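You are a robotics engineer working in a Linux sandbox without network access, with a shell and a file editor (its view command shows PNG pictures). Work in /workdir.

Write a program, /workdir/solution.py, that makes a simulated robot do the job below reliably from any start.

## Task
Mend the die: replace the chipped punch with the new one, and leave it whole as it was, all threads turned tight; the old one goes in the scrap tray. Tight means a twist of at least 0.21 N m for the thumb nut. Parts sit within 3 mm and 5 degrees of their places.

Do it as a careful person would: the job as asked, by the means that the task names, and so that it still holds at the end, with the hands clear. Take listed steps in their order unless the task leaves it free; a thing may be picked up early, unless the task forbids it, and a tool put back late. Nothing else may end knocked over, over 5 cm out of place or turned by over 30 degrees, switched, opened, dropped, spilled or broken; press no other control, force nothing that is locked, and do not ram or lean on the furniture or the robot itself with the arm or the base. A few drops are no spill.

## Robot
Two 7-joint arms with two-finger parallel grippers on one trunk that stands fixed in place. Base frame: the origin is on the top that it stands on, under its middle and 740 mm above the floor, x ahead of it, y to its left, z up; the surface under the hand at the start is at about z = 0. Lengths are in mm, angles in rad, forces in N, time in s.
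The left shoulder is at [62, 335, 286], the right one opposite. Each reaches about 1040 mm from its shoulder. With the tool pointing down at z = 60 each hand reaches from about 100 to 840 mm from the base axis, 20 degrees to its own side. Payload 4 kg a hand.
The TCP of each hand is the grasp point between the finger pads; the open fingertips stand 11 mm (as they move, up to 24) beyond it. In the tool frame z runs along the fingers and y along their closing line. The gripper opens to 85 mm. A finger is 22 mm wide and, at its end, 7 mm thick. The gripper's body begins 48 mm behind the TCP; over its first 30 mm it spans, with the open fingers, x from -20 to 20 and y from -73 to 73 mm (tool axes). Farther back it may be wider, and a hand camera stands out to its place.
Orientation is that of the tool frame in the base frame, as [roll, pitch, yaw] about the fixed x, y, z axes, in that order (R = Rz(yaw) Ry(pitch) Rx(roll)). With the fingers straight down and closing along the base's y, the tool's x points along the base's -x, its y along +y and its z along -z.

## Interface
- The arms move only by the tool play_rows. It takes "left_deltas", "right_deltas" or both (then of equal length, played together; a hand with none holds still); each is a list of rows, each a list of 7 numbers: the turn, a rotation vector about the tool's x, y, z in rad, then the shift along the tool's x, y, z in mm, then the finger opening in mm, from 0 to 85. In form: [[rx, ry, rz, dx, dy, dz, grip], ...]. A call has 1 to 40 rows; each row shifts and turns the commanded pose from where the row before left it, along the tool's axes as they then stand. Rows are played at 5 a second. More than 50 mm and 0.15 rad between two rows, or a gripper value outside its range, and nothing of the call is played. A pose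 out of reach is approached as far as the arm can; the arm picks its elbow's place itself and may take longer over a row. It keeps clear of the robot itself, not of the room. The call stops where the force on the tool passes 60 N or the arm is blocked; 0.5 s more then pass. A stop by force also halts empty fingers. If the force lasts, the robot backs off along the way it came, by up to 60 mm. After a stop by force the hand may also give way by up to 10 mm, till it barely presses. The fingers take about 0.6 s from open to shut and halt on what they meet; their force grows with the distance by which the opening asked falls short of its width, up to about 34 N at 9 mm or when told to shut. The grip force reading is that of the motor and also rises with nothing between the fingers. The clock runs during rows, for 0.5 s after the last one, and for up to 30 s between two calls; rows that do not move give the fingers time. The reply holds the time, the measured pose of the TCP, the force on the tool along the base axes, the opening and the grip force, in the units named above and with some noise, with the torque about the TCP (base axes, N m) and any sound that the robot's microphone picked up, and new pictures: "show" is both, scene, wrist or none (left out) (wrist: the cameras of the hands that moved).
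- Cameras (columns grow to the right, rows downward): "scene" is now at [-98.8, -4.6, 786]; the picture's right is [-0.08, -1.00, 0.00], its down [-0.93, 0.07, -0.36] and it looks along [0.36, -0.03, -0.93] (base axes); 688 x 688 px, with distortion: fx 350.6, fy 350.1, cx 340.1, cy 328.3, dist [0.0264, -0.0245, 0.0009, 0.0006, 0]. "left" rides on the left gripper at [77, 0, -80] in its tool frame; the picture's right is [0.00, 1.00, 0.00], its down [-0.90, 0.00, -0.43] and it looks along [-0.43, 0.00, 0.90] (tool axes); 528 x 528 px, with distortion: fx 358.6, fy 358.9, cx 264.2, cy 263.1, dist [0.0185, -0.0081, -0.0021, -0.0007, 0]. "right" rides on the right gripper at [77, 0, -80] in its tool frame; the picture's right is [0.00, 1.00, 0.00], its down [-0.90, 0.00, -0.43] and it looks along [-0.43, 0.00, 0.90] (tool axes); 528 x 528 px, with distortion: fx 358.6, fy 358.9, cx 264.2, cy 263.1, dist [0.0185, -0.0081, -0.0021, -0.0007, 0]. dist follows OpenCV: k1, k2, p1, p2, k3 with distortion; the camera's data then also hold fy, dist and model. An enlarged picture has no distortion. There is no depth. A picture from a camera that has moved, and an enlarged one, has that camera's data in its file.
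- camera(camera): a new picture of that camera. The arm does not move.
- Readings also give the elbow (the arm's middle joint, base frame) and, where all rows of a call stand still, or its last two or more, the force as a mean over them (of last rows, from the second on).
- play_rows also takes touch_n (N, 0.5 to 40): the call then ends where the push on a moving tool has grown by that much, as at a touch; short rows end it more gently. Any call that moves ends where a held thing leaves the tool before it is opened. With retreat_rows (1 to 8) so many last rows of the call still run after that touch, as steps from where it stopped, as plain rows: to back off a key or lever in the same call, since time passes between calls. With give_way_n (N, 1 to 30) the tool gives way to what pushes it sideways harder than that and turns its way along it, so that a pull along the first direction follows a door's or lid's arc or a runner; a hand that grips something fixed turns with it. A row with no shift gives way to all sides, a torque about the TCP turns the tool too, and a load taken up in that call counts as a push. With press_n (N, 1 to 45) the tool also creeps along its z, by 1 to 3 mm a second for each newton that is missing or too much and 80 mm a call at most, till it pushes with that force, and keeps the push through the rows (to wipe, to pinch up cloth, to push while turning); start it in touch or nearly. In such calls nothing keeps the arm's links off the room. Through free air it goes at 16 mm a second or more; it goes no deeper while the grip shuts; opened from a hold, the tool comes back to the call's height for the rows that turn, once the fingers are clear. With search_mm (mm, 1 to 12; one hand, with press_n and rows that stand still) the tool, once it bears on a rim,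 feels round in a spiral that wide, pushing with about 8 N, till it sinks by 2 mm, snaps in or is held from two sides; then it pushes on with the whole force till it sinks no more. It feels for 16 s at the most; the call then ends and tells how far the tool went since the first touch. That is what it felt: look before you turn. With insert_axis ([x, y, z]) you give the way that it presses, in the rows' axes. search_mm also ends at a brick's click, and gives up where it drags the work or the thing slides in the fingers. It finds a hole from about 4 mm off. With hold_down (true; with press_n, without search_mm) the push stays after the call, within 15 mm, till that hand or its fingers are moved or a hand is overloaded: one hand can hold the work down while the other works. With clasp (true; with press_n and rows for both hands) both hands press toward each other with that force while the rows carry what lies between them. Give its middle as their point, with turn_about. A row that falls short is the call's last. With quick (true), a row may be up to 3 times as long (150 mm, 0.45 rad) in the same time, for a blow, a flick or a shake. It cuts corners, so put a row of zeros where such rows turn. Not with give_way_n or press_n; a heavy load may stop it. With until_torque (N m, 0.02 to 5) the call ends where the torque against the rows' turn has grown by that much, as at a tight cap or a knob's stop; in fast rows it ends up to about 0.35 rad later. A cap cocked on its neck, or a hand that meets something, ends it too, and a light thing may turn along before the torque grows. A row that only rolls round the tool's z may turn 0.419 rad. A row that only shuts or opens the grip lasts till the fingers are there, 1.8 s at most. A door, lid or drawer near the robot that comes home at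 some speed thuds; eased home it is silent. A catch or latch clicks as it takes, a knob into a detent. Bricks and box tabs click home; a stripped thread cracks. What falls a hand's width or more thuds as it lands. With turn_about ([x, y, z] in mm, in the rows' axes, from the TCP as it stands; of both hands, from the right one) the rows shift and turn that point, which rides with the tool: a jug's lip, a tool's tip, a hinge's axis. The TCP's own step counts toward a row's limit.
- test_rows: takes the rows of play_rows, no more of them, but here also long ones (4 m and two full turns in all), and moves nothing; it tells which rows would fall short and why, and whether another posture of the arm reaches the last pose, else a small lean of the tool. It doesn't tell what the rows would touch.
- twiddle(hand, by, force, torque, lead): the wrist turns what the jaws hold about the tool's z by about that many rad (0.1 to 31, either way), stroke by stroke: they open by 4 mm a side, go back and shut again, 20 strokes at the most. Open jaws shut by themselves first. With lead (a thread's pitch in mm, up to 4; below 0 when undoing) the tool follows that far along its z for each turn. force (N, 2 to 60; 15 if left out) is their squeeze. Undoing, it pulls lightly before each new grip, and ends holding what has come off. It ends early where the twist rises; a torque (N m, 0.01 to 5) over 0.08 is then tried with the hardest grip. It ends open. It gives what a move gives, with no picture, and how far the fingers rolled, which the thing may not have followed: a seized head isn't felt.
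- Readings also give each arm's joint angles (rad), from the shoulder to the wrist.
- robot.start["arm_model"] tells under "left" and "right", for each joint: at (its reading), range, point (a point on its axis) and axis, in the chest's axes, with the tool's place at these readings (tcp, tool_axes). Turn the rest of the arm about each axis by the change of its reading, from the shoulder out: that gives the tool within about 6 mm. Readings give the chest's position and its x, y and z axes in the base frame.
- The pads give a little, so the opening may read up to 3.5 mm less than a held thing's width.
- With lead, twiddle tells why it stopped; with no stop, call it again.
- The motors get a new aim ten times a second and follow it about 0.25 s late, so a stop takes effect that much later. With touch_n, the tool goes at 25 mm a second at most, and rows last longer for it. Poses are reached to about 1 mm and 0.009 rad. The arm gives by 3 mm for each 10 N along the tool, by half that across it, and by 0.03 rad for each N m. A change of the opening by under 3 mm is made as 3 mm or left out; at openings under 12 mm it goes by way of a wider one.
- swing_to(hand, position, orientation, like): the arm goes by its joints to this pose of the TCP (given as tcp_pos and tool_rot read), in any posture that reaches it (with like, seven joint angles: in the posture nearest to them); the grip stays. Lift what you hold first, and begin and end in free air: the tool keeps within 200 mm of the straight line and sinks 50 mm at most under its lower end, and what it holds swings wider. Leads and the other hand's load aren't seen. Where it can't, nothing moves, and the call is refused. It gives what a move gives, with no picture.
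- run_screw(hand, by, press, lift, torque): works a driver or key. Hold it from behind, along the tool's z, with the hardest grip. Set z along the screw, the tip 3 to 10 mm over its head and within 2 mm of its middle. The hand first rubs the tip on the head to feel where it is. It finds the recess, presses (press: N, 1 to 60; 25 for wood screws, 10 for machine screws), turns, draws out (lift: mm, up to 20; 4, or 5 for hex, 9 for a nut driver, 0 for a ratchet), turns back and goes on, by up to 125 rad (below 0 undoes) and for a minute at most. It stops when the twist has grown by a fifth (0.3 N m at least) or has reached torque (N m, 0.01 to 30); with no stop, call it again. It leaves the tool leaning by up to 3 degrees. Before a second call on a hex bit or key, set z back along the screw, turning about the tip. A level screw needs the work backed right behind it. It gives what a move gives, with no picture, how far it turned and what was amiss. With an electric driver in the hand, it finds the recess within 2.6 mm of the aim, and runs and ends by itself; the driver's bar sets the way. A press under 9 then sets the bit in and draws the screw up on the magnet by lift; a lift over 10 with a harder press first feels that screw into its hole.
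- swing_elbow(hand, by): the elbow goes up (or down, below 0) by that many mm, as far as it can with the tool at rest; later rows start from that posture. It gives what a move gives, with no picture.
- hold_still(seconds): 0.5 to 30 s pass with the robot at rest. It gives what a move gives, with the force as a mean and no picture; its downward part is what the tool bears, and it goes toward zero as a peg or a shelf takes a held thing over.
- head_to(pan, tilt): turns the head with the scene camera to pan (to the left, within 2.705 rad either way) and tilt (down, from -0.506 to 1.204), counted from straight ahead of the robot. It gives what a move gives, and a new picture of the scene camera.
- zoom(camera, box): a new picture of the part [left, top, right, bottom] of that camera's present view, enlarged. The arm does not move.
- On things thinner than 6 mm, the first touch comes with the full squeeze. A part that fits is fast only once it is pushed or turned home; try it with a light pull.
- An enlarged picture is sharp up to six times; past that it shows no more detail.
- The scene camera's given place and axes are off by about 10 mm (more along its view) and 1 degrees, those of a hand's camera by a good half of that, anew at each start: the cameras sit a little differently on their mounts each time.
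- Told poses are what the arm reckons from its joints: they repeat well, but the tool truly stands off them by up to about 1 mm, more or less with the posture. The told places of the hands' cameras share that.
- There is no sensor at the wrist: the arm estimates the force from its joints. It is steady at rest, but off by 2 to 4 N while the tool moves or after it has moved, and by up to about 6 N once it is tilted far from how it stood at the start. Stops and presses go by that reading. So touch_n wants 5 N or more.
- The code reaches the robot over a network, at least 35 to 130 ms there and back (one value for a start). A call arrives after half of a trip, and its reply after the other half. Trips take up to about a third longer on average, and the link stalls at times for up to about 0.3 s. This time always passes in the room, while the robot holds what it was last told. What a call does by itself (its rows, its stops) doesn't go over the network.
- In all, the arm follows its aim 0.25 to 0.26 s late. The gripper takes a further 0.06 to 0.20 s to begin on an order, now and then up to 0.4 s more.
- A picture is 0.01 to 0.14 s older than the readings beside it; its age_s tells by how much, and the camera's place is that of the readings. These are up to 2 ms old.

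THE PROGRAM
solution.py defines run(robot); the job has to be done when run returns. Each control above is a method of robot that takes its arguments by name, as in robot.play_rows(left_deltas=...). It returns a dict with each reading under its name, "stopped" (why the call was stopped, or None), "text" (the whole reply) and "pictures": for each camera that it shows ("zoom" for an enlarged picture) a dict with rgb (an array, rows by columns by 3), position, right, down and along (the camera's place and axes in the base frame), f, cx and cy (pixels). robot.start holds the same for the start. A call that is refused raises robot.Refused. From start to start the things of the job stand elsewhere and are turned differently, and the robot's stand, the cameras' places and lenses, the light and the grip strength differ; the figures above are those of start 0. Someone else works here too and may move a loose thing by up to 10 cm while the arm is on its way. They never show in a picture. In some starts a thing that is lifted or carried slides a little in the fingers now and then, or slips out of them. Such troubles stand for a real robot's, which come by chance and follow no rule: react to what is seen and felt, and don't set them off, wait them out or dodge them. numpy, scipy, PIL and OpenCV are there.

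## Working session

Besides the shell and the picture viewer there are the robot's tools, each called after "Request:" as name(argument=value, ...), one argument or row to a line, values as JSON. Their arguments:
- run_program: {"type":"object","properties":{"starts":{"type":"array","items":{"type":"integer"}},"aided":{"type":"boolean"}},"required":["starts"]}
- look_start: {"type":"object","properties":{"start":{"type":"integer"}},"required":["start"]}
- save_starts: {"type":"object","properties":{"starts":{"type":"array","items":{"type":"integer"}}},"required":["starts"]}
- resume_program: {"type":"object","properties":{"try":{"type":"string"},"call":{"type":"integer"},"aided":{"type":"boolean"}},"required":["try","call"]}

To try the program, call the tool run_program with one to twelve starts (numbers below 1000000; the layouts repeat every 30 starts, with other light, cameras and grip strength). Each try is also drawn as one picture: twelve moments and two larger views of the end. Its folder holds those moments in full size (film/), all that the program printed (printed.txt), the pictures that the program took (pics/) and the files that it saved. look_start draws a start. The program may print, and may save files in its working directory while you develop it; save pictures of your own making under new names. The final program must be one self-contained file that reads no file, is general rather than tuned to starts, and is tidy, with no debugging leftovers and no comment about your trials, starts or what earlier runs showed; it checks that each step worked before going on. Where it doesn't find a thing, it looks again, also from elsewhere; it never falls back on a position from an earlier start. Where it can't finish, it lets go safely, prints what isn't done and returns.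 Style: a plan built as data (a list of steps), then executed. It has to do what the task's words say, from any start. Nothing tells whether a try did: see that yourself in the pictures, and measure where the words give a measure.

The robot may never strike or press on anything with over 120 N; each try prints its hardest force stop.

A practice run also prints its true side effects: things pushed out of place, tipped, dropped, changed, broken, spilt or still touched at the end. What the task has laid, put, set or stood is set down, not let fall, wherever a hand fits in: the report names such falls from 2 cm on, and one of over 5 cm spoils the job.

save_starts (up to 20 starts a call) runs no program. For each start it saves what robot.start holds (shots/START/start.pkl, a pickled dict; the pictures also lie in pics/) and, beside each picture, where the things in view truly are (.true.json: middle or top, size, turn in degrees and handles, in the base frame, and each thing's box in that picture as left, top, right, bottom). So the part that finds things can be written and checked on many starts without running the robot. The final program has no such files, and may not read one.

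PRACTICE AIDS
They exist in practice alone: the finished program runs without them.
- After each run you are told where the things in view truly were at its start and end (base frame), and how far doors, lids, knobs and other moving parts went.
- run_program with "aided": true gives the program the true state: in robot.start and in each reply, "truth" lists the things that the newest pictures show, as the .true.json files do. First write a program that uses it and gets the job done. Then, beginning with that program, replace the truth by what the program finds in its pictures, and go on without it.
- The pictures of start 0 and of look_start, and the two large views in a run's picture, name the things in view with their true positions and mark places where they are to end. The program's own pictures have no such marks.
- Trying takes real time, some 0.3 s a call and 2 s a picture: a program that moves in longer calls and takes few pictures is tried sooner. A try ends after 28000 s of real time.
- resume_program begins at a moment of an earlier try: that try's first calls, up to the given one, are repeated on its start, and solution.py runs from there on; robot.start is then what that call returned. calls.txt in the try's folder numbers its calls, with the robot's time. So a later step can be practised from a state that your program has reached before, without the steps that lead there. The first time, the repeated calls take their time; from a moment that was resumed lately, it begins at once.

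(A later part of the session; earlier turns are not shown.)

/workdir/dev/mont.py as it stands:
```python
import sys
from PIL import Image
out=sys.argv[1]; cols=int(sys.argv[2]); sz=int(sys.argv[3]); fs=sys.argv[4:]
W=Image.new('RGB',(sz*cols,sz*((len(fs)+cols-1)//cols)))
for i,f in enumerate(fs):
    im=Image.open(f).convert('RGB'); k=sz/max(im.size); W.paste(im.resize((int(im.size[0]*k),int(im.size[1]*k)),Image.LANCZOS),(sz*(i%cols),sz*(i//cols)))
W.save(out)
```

View /workdir/m.png

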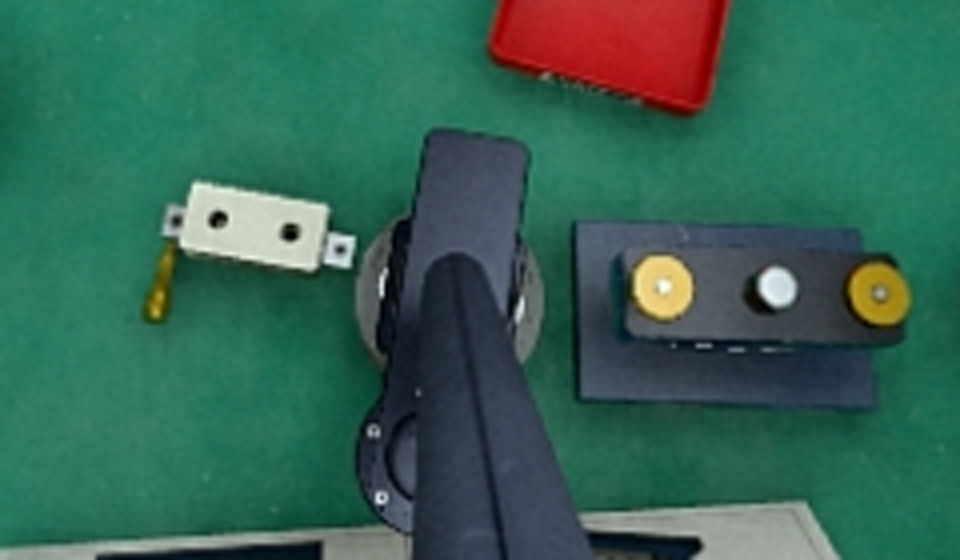

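View /workdir/m2.png

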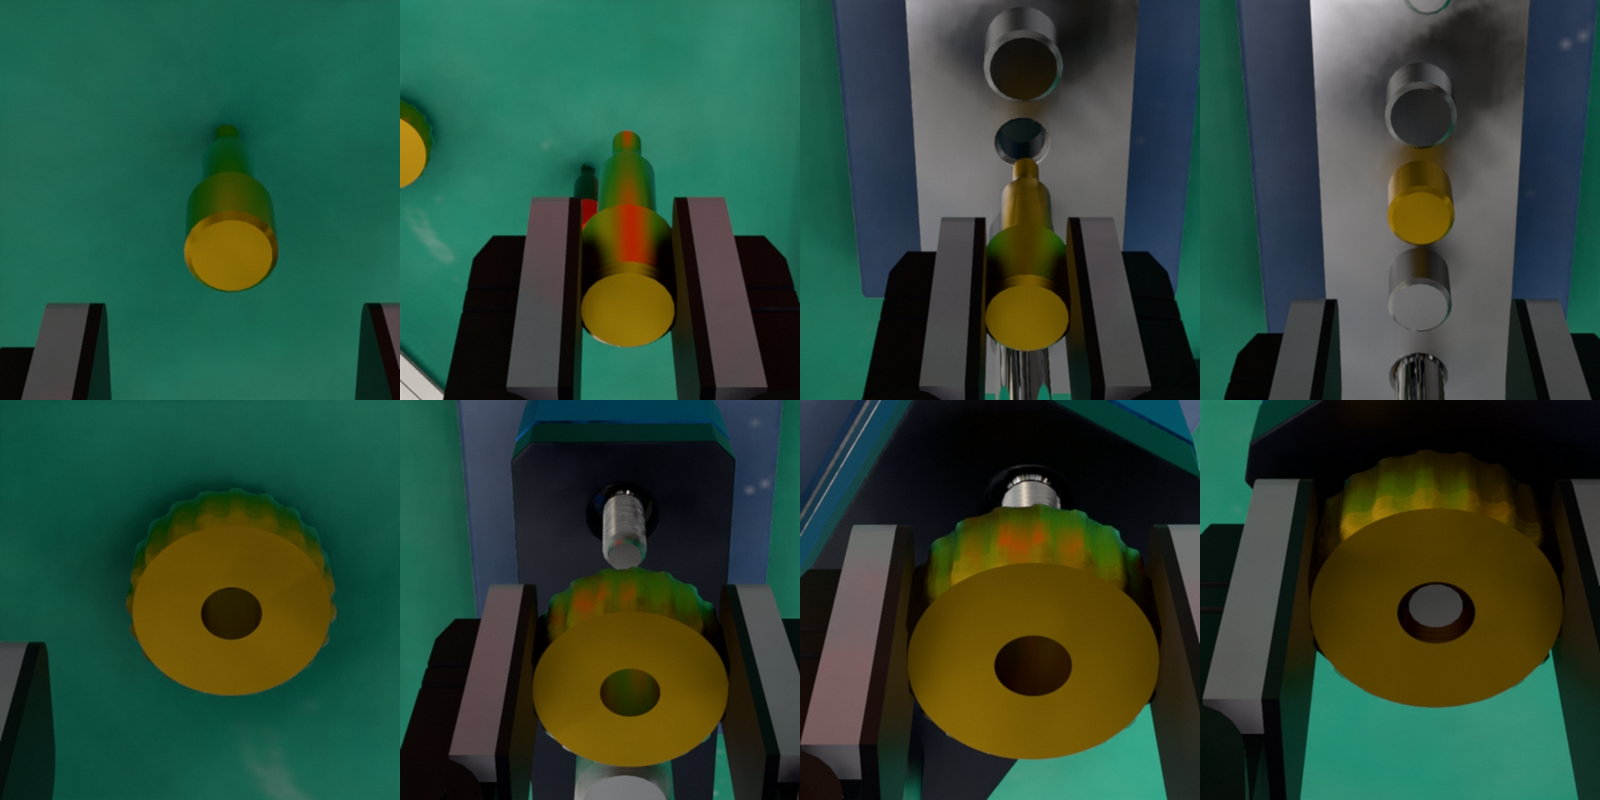

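```bash
cd /workdir; ls; ls dev runs; cat dev/xlib.py; cat dev/kin.py; cat dev/rect.py
```

```text
dev
m.png
m2.png
ov.py
ov0.png
ov12.png
ov18.png
ov24.png
ov6.png
pics
rect0.png
rect15.png
runs
shots
solution.py
start0
dev:
col.py
e1.py
e2.py
e3.py
e4.py
e5.py
e6.py
e7.py
kin.py
m1.py
mont.py
rect.py
xlib.py

runs:
002_start1
004_start0
005_start0
006_start0
007_start13
007_start21
007_start25
008_start0
008_start30
009_start30
010_start30
import numpy as np, cv2, pickle, time
from scipy.spatial.transform import Rotation as Rot
from PIL import Image
Z=np.array([0,0,1.])
def down(yaw, lean=0.0):
    c,s=np.cos(yaw),np.sin(yaw)
    return np.array([[c,s,0],[s,-c,0],[0,0,-1.]])@Rot.from_rotvec([0,-lean,0]).as_matrix()
class H:
    def __init__(s,robot,h):
        s.r=robot; s.h=h; s.last=robot.start; s.grip=min(85,s.last[h+'_finger_gap']); s.p,s.R=s.pose(); s.t0=time.time()
    def pose(s): return np.array(s.last[s.h+'_tcp_pos'],float),Rot.from_euler('xyz',s.last[s.h+'_tool_rot']).as_matrix()
    def row(s,p,R,g):
        rv=np.round(Rot.from_matrix(s.R.T@R).as_rotvec(),3); d=np.round(s.R.T@(p-s.p),1)
        s.p=s.p+s.R@d; s.R=s.R@Rot.from_rotvec(rv).as_matrix(); s.grip=g
        return [*map(float,rv),*map(float,d),float(g)]
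    def line(s,p,R=None,grip=None,step=40,n=None,rv=None,rstep=.14):
        p0,R0=s.p,s.R; p=np.array(p,float)
        if rv is None: rv=Rot.from_matrix(R0.T@(R0 if R is None else R)).as_rotvec()
        rv=np.array(rv,float)
        if n is None:n=int(max(1,np.ceil(np.linalg.norm(p-p0)/step),np.ceil(np.linalg.norm(rv)/rstep)))
        return [s.row(p0+(p-p0)*i/n,R0@Rot.from_rotvec(rv*i/n).as_matrix(),s.grip if grip is None else grip) for i in range(1,n+1)]
    def play(s,rows,tag=None,**k):
        s.last=s.r.play_rows(**{s.h+'_deltas':rows},**k)
        if s.last['stopped'] or 'press_n' in k:
            p,R=s.pose()
            if 'touch_n' in k and abs(rows[-1][2])<.01: s.p=np.r_[s.p[:2],p[2]]
            else: s.p,s.R=p,R
        if tag is not None: s.say(tag)
        return s.last
    def go(s,p,R=None,grip=None,step=40,n=None,tag=None,**k): return s.play(s.line(p,R,grip,step,n),tag,**k)
    def fingers(s,g,tag=None): return s.play([s.row(s.p,s.R,g)],tag)
    def say(s,tag=''):
        r=s.last;h=s.h;f=lambda v:' '.join('%g'%a for a in v)
        print(tag,'t%g'%r['t'],'p',f(r[h+'_tcp_pos']),'F',f(r[h+'_contact_force']),'Tz',r[h+'_ft_torque'][2],'g',r[h+'_finger_gap'],r[h+'_grip_force'],(r['stopped'] or '')[:75], r.get('sound',''))
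    def truth(s,*names):
        print('   ',[(t['name'],*t.get('centre',t.get('top')),t['yaw'],t.get('tilt')) for t in s.tr if any(n in t['name'] for n in names)])
    def save(s,r,key,name):
        s.tr=r.get('truth',[]); pic=r['pictures'][key]
        Image.fromarray(pic['rgb']).save(name+'.png'); pickle.dump((pic,{k:v for k,v in s.last.items() if k!='pictures'},s.tr),open(name+'.pkl','wb'))
    def shot(s,name,cam=None): s.save(s.r.camera(camera=cam or s.h),cam or s.h,name)
    def zm(s,P,half,name):
        p,Rr=s.pose(); d=Rr.T@(np.array(P)-p)-[77,0,-80]; al=d@[-.43,0,.9]
        u=np.clip(264+358*d[1]/al,half,528-half); v=np.clip(263+358*(d@[-.9,0,-.43])/al,half,528-half)
        s.save(s.r.zoom(camera=s.h,box=[int(u-half),int(v-half),int(u+half),int(v+half)]),'zoom',name)
import numpy as np, pickle, re, ast
from scipy.spatial.transform import Rotation as Rot
def skew(a): return np.array([[0,-a[2],a[1]],[a[2],0,-a[0]],[-a[1],a[0],0]])
class Arm:
    def __init__(s,st,h):
        m=st['arm_model'][h]; c=np.array(st['chest position'])
        s.at=np.array(m['at']); s.pt=np.array(m['point'])+c; s.ax=np.array(m['axis']); s.ax/=np.linalg.norm(s.ax,axis=1)[:,None]
        s.tcp=np.array(m['tcp'])+c; s.R=np.array(m['tool_axes']).T; s.rng=np.array(m['range'])
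        s.K=np.array([skew(a) for a in s.ax]); s.K2=s.K@s.K
    def fk(s,q):
        R=np.eye(3);t=np.zeros(3);P=[];A=[]
        d=np.asarray(q)-s.at
        Rs=np.eye(3)+np.sin(d)[:,None,None]*s.K+(1-np.cos(d))[:,None,None]*s.K2
        for i in range(7):
            p=R@s.pt[i]+t;P.append(p);A.append(R@s.ax[i]); R=R@Rs[i]; t=p-R@s.pt[i]
        return R@s.tcp+t,R@s.R,np.array(P),np.array(A)
    def track(s,q,p1,R1,rv=None,W=np.ones(7),n=40):
        q=np.array(q,float);p0,R0,_,_=s.fk(q)
        if rv is None: rv=Rot.from_matrix(R0.T@R1).as_rotvec()
        for t in list(np.linspace(0,1,n+1)[1:])+[1]:
            p,R,P,A=s.fk(q)
            e=np.r_[(p0+(p1-p0)*t-p)/1000,Rot.from_matrix(R0@Rot.from_rotvec(rv*t).as_matrix()@R.T).as_rotvec()]
            J=np.vstack([np.cross(A,(p-P)/1000).T,A.T])*W
            q+=W*(J.T@np.linalg.solve(J@J.T+1e-6*np.eye(6),e))
        return q
if __name__=='__main__':
    np.set_printoptions(precision=3,suppress=True,linewidth=200)
    st=pickle.load(open('shots/0/start.pkl','rb')); a=Arm(st,'right')
    prev=None
    for l in open('runs/008_start0/printed.txt'):
        m=re.search(r'\|t \S+ (\[.*?\]) (\[.*?\]) .* q (\[.*?\])',l)
        if not m or l.startswith('go [400'):continue
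        p,r,q=[np.array(ast.literal_eval(g)) for g in m.groups()]
        R=Rot.from_euler('xyz',r).as_matrix()
        if prev is not None and np.abs(q-prev).max()>0.15:
            rv=None
            if l.startswith('roll'): rv=np.array([0,0,2.85+prev[6]])
            if l.startswith('stroke 8'): rv=np.array([0,0,-5.7])
            print(l[:20],'fkerr',a.fk(q)[0]-p,'\n   real',q-prev,'\n   pred',a.track(prev,p,R,rv)-prev, 'elbow',a.fk(q)[2][3].round())
        prev=q
import pickle, json, numpy as np, cv2
def project(pic,P):
    d=np.asarray(P,float)-pic['position']; z=d@pic['along']
    x=d@pic['right']/z; y=d@pic['down']/z
    if 'dist' in pic:
        k1,k2,p1,p2,k3=pic['dist']; r=np.minimum(x*x+y*y,2.2); g=1+r*(k1+r*(k2+r*k3))
        x,y=x*g+2*p1*x*y+p2*(r+2*x*x), y*g+p1*(r+2*y*y)+2*p2*x*y
    return np.stack([pic['cx']+pic['f']*x,pic['cy']+pic.get('fy',pic['f'])*y],-1)
if __name__=='__main__':
  tiles=[]
  S=4.0
  for s in range(30):
    st=pickle.load(open(f'shots/{s}/start.pkl','rb')); pic=st['pictures']['scene']
    X,Y=np.meshgrid(np.arange(850,-450,-S),np.arange(700,-800,-S),indexing='ij')
    uv=project(pic,np.stack([X,Y,0*X],-1)).astype(np.float32)
    im=cv2.remap(pic['rgb'],uv[...,0],uv[...,1],cv2.INTER_LINEAR)
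    px=lambda x,y:(int((700-y)/S),int((850-x)/S))
    for y,c in((330,(255,255,0)),(-330,(255,0,255))):
        cv2.circle(im,px(60,y),int(46/S),c,1);cv2.circle(im,px(60,y),int(225/S),c,1);cv2.circle(im,px(60,y),int(700/S),c,1)
    for h in('left','right'):
        p=st[h+'_tcp_pos'];e=st[h+'_elbow'];cv2.line(im,px(*p[:2]),px(*e[:2]),(0,128,255),1);cv2.circle(im,px(*p[:2]),4,(0,128,255),-1)
    cv2.putText(im,str(s),(5,20),0,0.7,(255,255,0),2)
    tiles.append(im)
  for j in (0,15):
    cv2.imwrite(f'rect{j}.png',np.vstack([np.hstack(tiles[j+i:j+i+5]) for i in (0,5,10)])[...,::-1])
```

```bash
cd /workdir; cat dev/e7.py; python3 -c "
import json
d=json.load(open('shots/0/pics/000_scene.true.json'))
print(json.dumps(d)[:5000])
"
```

```text
def run(robot):
    x=H(robot,'right'); L=H(robot,'left')
    x.p=np.array([330,-200,170.]); x.R=down(np.radians(-140))
    Y=np.radians(-140); R=down(Y); C=np.array([201.8,13.3,0.]); ax=np.array([np.cos(Y),np.sin(Y),0]); ay=np.cross(Z,ax)
    L.go([330,480,330],down(np.pi))
    x.go(C+Z*190,R,grip=60)
    x.last=robot.swing_elbow(hand='right',by=300)
    P1=np.array([300,190,0.]);P2=np.array([150,150,0.])
    for name,P,zg,zb in (('shank',P1,111.7,88),('back',P2,95.2,70)):
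        x.go(C+Z*150,R,grip=58)
        x.go(C+Z*zg,R,n=5,touch_n=8); x.fingers(30)
        x.go(C+Z*(zg+125-zb),R,step=10)
        x.go(P+Z*(zg+125-zb),R,step=30); x.go(P+Z*(zg-zb+8),R,step=30); x.shot(name+'_low'); x.truth(name);x.go(P+Z*(zg-zb-4),R,n=3,touch_n=6,tag='set');x.shot(name+'_set');x.truth(name)
        x.fingers(58); x.shot(name+'_open');x.truth(name); x.go(P+Z*80,R); x.shot(name+'_park');x.truth(name)
        t=[t for t in x.tr if name in t['name']][0]; P[:2]=t['centre'][:2]
        x.go(P+Z*170,R);x.go(C+Z*170,R)
    x.go(C+Z*150,R,grip=26); x.go(C+Z*96,R,n=6,touch_n=8); x.fingers(0); x.go(C+Z*135,R,step=8); x.go(C+Z*185,R)
    S=np.array([300,-70,0.])
    x.go(S+Z*185);x.go(S+Z*62);x.go(S+Z*50,n=4,touch_n=5,tag='stand old'); x.fingers(30); x.go(S+Z*100); x.shot('old_stand'); x.truth('chipped');x.go(S+Z*140)
    N=np.array([230,-116,0.]); x.go(N+Z*140); x.go(N+Z*95); x.shot('new_hov'); x.zm(N+Z*30,70,'new_hovz');x.truth('punch'); x.go(N+Z*56,n=5,touch_n=6); x.zm(N+Z*40,70,'new_low'); x.fingers(0,'shut')
    x.go(N+Z*185); x.zm(N+Z*150,80,'new_held'); x.truth('punch'); x.go(C+Z*185); x.go(C+Z*135); x.zm(C+Z*95,90,'new_over')
    def tries(name,ztop,zend,offs):
        for o in offs:
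            p=C+o[0]*ax+o[1]*ay
            x.go(p+Z*ztop,R,step=15); x.go(p+Z*(zend-3),R,step=4,touch_n=8,tag='%s %s'%(name,o)); x.shot('%s_%g_%g'%(name,*o)); x.truth(name,'die b')
    tries('punch',132,96,[(0,2.5),(1.5,0),(0,0)])
    x.fingers(26); x.go(C+Z*150); x.zm(C+Z*80,90,'new_in'); x.truth('punch')
    for name,P,zg,zb in (('back',P2,95.2,70),('shank',P1,111.7,88)):
        x.go(C+Z*170,R,grip=58); x.go(P+Z*170); x.go(P+Z*60); x.go(P+Z*(zg-zb),n=5,touch_n=8); x.fingers(30,'shut')
        x.go(P+Z*(zg+130-zb),step=30); x.go(C+Z*(zg+130-zb),step=30); x.shot(name+'_over');x.truth(name)
        tries(name,zg+120-zb,zg,[(0,2.5),(1.5,0),(0,0)])
        x.fingers(58); x.go(C+Z*160); x.shot(name+'_in'); x.truth(name)
    x.go(C+Z*170,grip=44)
    for k,(sg,P) in enumerate(((1,[330,-131,0.]),(-1,[329,-200,0.]))):
        P=np.array(P); N=C+sg*52*ax
        x.go(P+Z*170,R); x.go(P+Z*60); x.zm(P+Z*15,70,'nut%d_hov'%k); x.go(P+Z*25.3,n=4,touch_n=8); x.fingers(20,'shut'); x.go(P+Z*160); x.go(N+Z*160); x.zm(N+Z*130,90,'nut%d_over'%k); x.truth('nut')
        x.play(x.line(x.p,rv=[0,0,-(2.8-x.last['right_joint angles'][6])],rstep=.2)); print(x.last['right_joint angles'])
        x.go(N+Z*145); x.go(N+Z*125,step=3,touch_n=6,tag='nut on'); x.zm(N+Z*120,70,'nut%d_on'%k); x.truth('nut')
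        S=6.0
        for i in range(11):
            x.play(x.line(x.p-Z*S*1.25/2/np.pi,rv=[0,0,S],rstep=.2,grip=20),'fwd%d'%i,until_torque=0.3); st=x.last['stopped']
            x.zm(N+Z*115,70,'nut%d_s%d'%(k,i)); x.truth('nut','die b'); 
            if st: break
            x.play([x.row(x.p,x.R,38)]+x.line(x.p,rv=[0,0,-S],rstep=.2)+[x.row(x.p,x.R,38)]+[x.row(x.p,x.R,20)])
        print(x.last['text'][-420:])
        for tq in (0.3,0.4,0.6,0.9):
            x.play([x.row(x.p,x.R,40)]+x.line(x.p,rv=[0,0,-.5],rstep=.2)+[x.row(x.p,x.R,40)]+[x.row(x.p,x.R,0)],'regrip'); y0=x.last['right_tool_rot'][2]
            x.play(x.line(x.p,rv=[0,0,.6],rstep=.03),'tight%g'%tq,until_torque=tq); print('turned',x.last['right_tool_rot'][2]-y0, x.last['text'].split('head pan')[1][22:])
            x.shot('t%d'%k); x.truth('nut','die b')
            if k==0 and tq>0.35: break
        x.fingers(44); x.go(N+Z*170); x.play(x.line(x.p,rv=[0,0,x.last['right_joint angles'][6]-1.5],rstep=.2))
{"time_s": 0.0, "things": [{"name": "die base", "centre": [202.0, 14.0, 57.0], "size": [160.0, 96.0, 114.0], "yaw": -140.0, "tilt": 0, "foot_top_z": [0.0, 115.0], "box": [285, 296, 358, 368]}, {"name": "punch plate", "centre": [202.0, 14.0, 65.0], "size": [136.0, 44.0, 10.0], "yaw": -140.0, "tilt": 0, "foot_top_z": [60.0, 70.0], "box": [295, 309, 347, 348]}, {"name": "punch", "centre": [230.0, -116.0, 22.0], "size": [14.0, 14.0, 44.0], "yaw": 126.0, "tilt": 0, "foot_top_z": [0.0, 44.0], "box": [372, 309, 378, 320]}, {"name": "backing plate", "centre": [202.0, 14.0, 79.0], "size": [136.0, 44.0, 18.0], "yaw": -140.0, "tilt": 0, "foot_top_z": [70.0, 88.0], "box": [294, 306, 347, 347]}, {"name": "shank plate", "centre": [202.0, 14.0, 106.0], "size": [136.0, 44.0, 36.0], "yaw": -140.0, "tilt": 0, "foot_top_z": [88.0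, 124.0], "box": [294, 291, 347, 345]}, {"name": "thumb nut", "centre": [242.0, 47.0, 105.0], "size": [30.0, 30.0, 15.0], "yaw": -140.0, "tilt": 0, "foot_top_z": [98.0, 113.0], "box": [297, 292, 311, 306]}, {"name": "thumb nut", "centre": [162.0, -19.0, 105.0], "size": [30.0, 30.0, 15.0], "yaw": -140.0, "tilt": 0, "foot_top_z": [98.0, 113.0], "box": [329, 324, 344, 338]}, {"name": "scrap tray", "top": [123.0, -172.0, 4.0], "size": [120.0, 90.0], "yaw": -17.0}, {"name": "leaflet", "centre": [510.0, -52.0, 133.0], "size": [420.0, 193.0, 265.0], "yaw": -104.0, "tilt": 0, "foot_top_z": [0.0, 265.0], "box": [254, 120, 447, 269]}]}
```

View /workdir/start0/pics/000_scene.png

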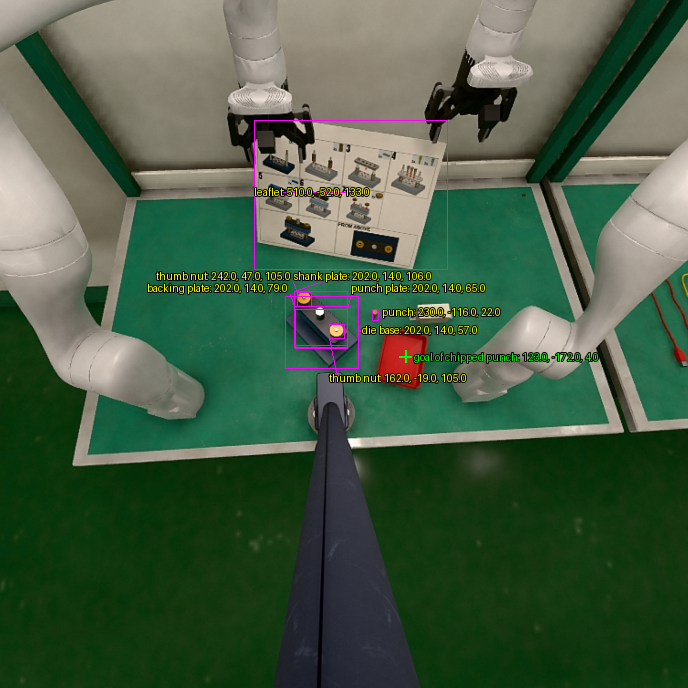

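```bash
cd /workdir; ls runs/009_start30 runs/010_start30 | grep -v pkl | tr '\n' ' '; python3 dev/mont.py m.png 3 528 runs/008_start30/a0.png runs/009_start30/c0.png runs/009_start30/c1z.png runs/010_start30/back_over.png runs/010_start30/new_hov.png runs/010_start30/nut0_over.png
```

```text
runs/009_start30: back_grip.png back_hov.png back_hovz.png back_lift.png back_park.png back_parkhigh.png c0.png c0z.png c1z.png c2z.png c3z.png c4z.png calls.txt film film.png hole.png old_high.png old_lift.png pics pp.png pplow.png ppz.png printed.txt sc1.png sc2.png sc2z.png shank_grip.png shank_hov.png shank_hovz.png shank_lift.png shank_park.png shank_parkhigh.png solution.py  runs/010_start30: back_0_0.png back_0_2.5.png back_1.5_0.png back_in.png back_low.png back_open.png back_over.png back_park.png back_set.png calls.txt film film.png new_held.png new_hov.png new_hovz.png new_in.png new_low.png new_over.png nut0_hov.png nut0_on.png nut0_over.png nut0_s0.png nut0_s1.png nut0_s2.png nut0_s3.png nut0_s4.png nut0_s5.png nut0_s6.png nut0_s7.png nut1_hov.png nut1_on.png nut1_over.png nut1_s0.png nut1_s1.png nut1_s2.png nut1_s3.png nut1_s4.png nut1_s5.png nut1_s6.png old_stand.png pics printed.txt punch_0_0.png punch_0_2.5.png punch_1.5_0.png shank_0_0.png shank_0_2.5.png shank_1.5_0.png shank_in.png shank_low.png shank_open.png shank_over.png shank_park.png shank_set.png solution.py t0.png t1.png 
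```

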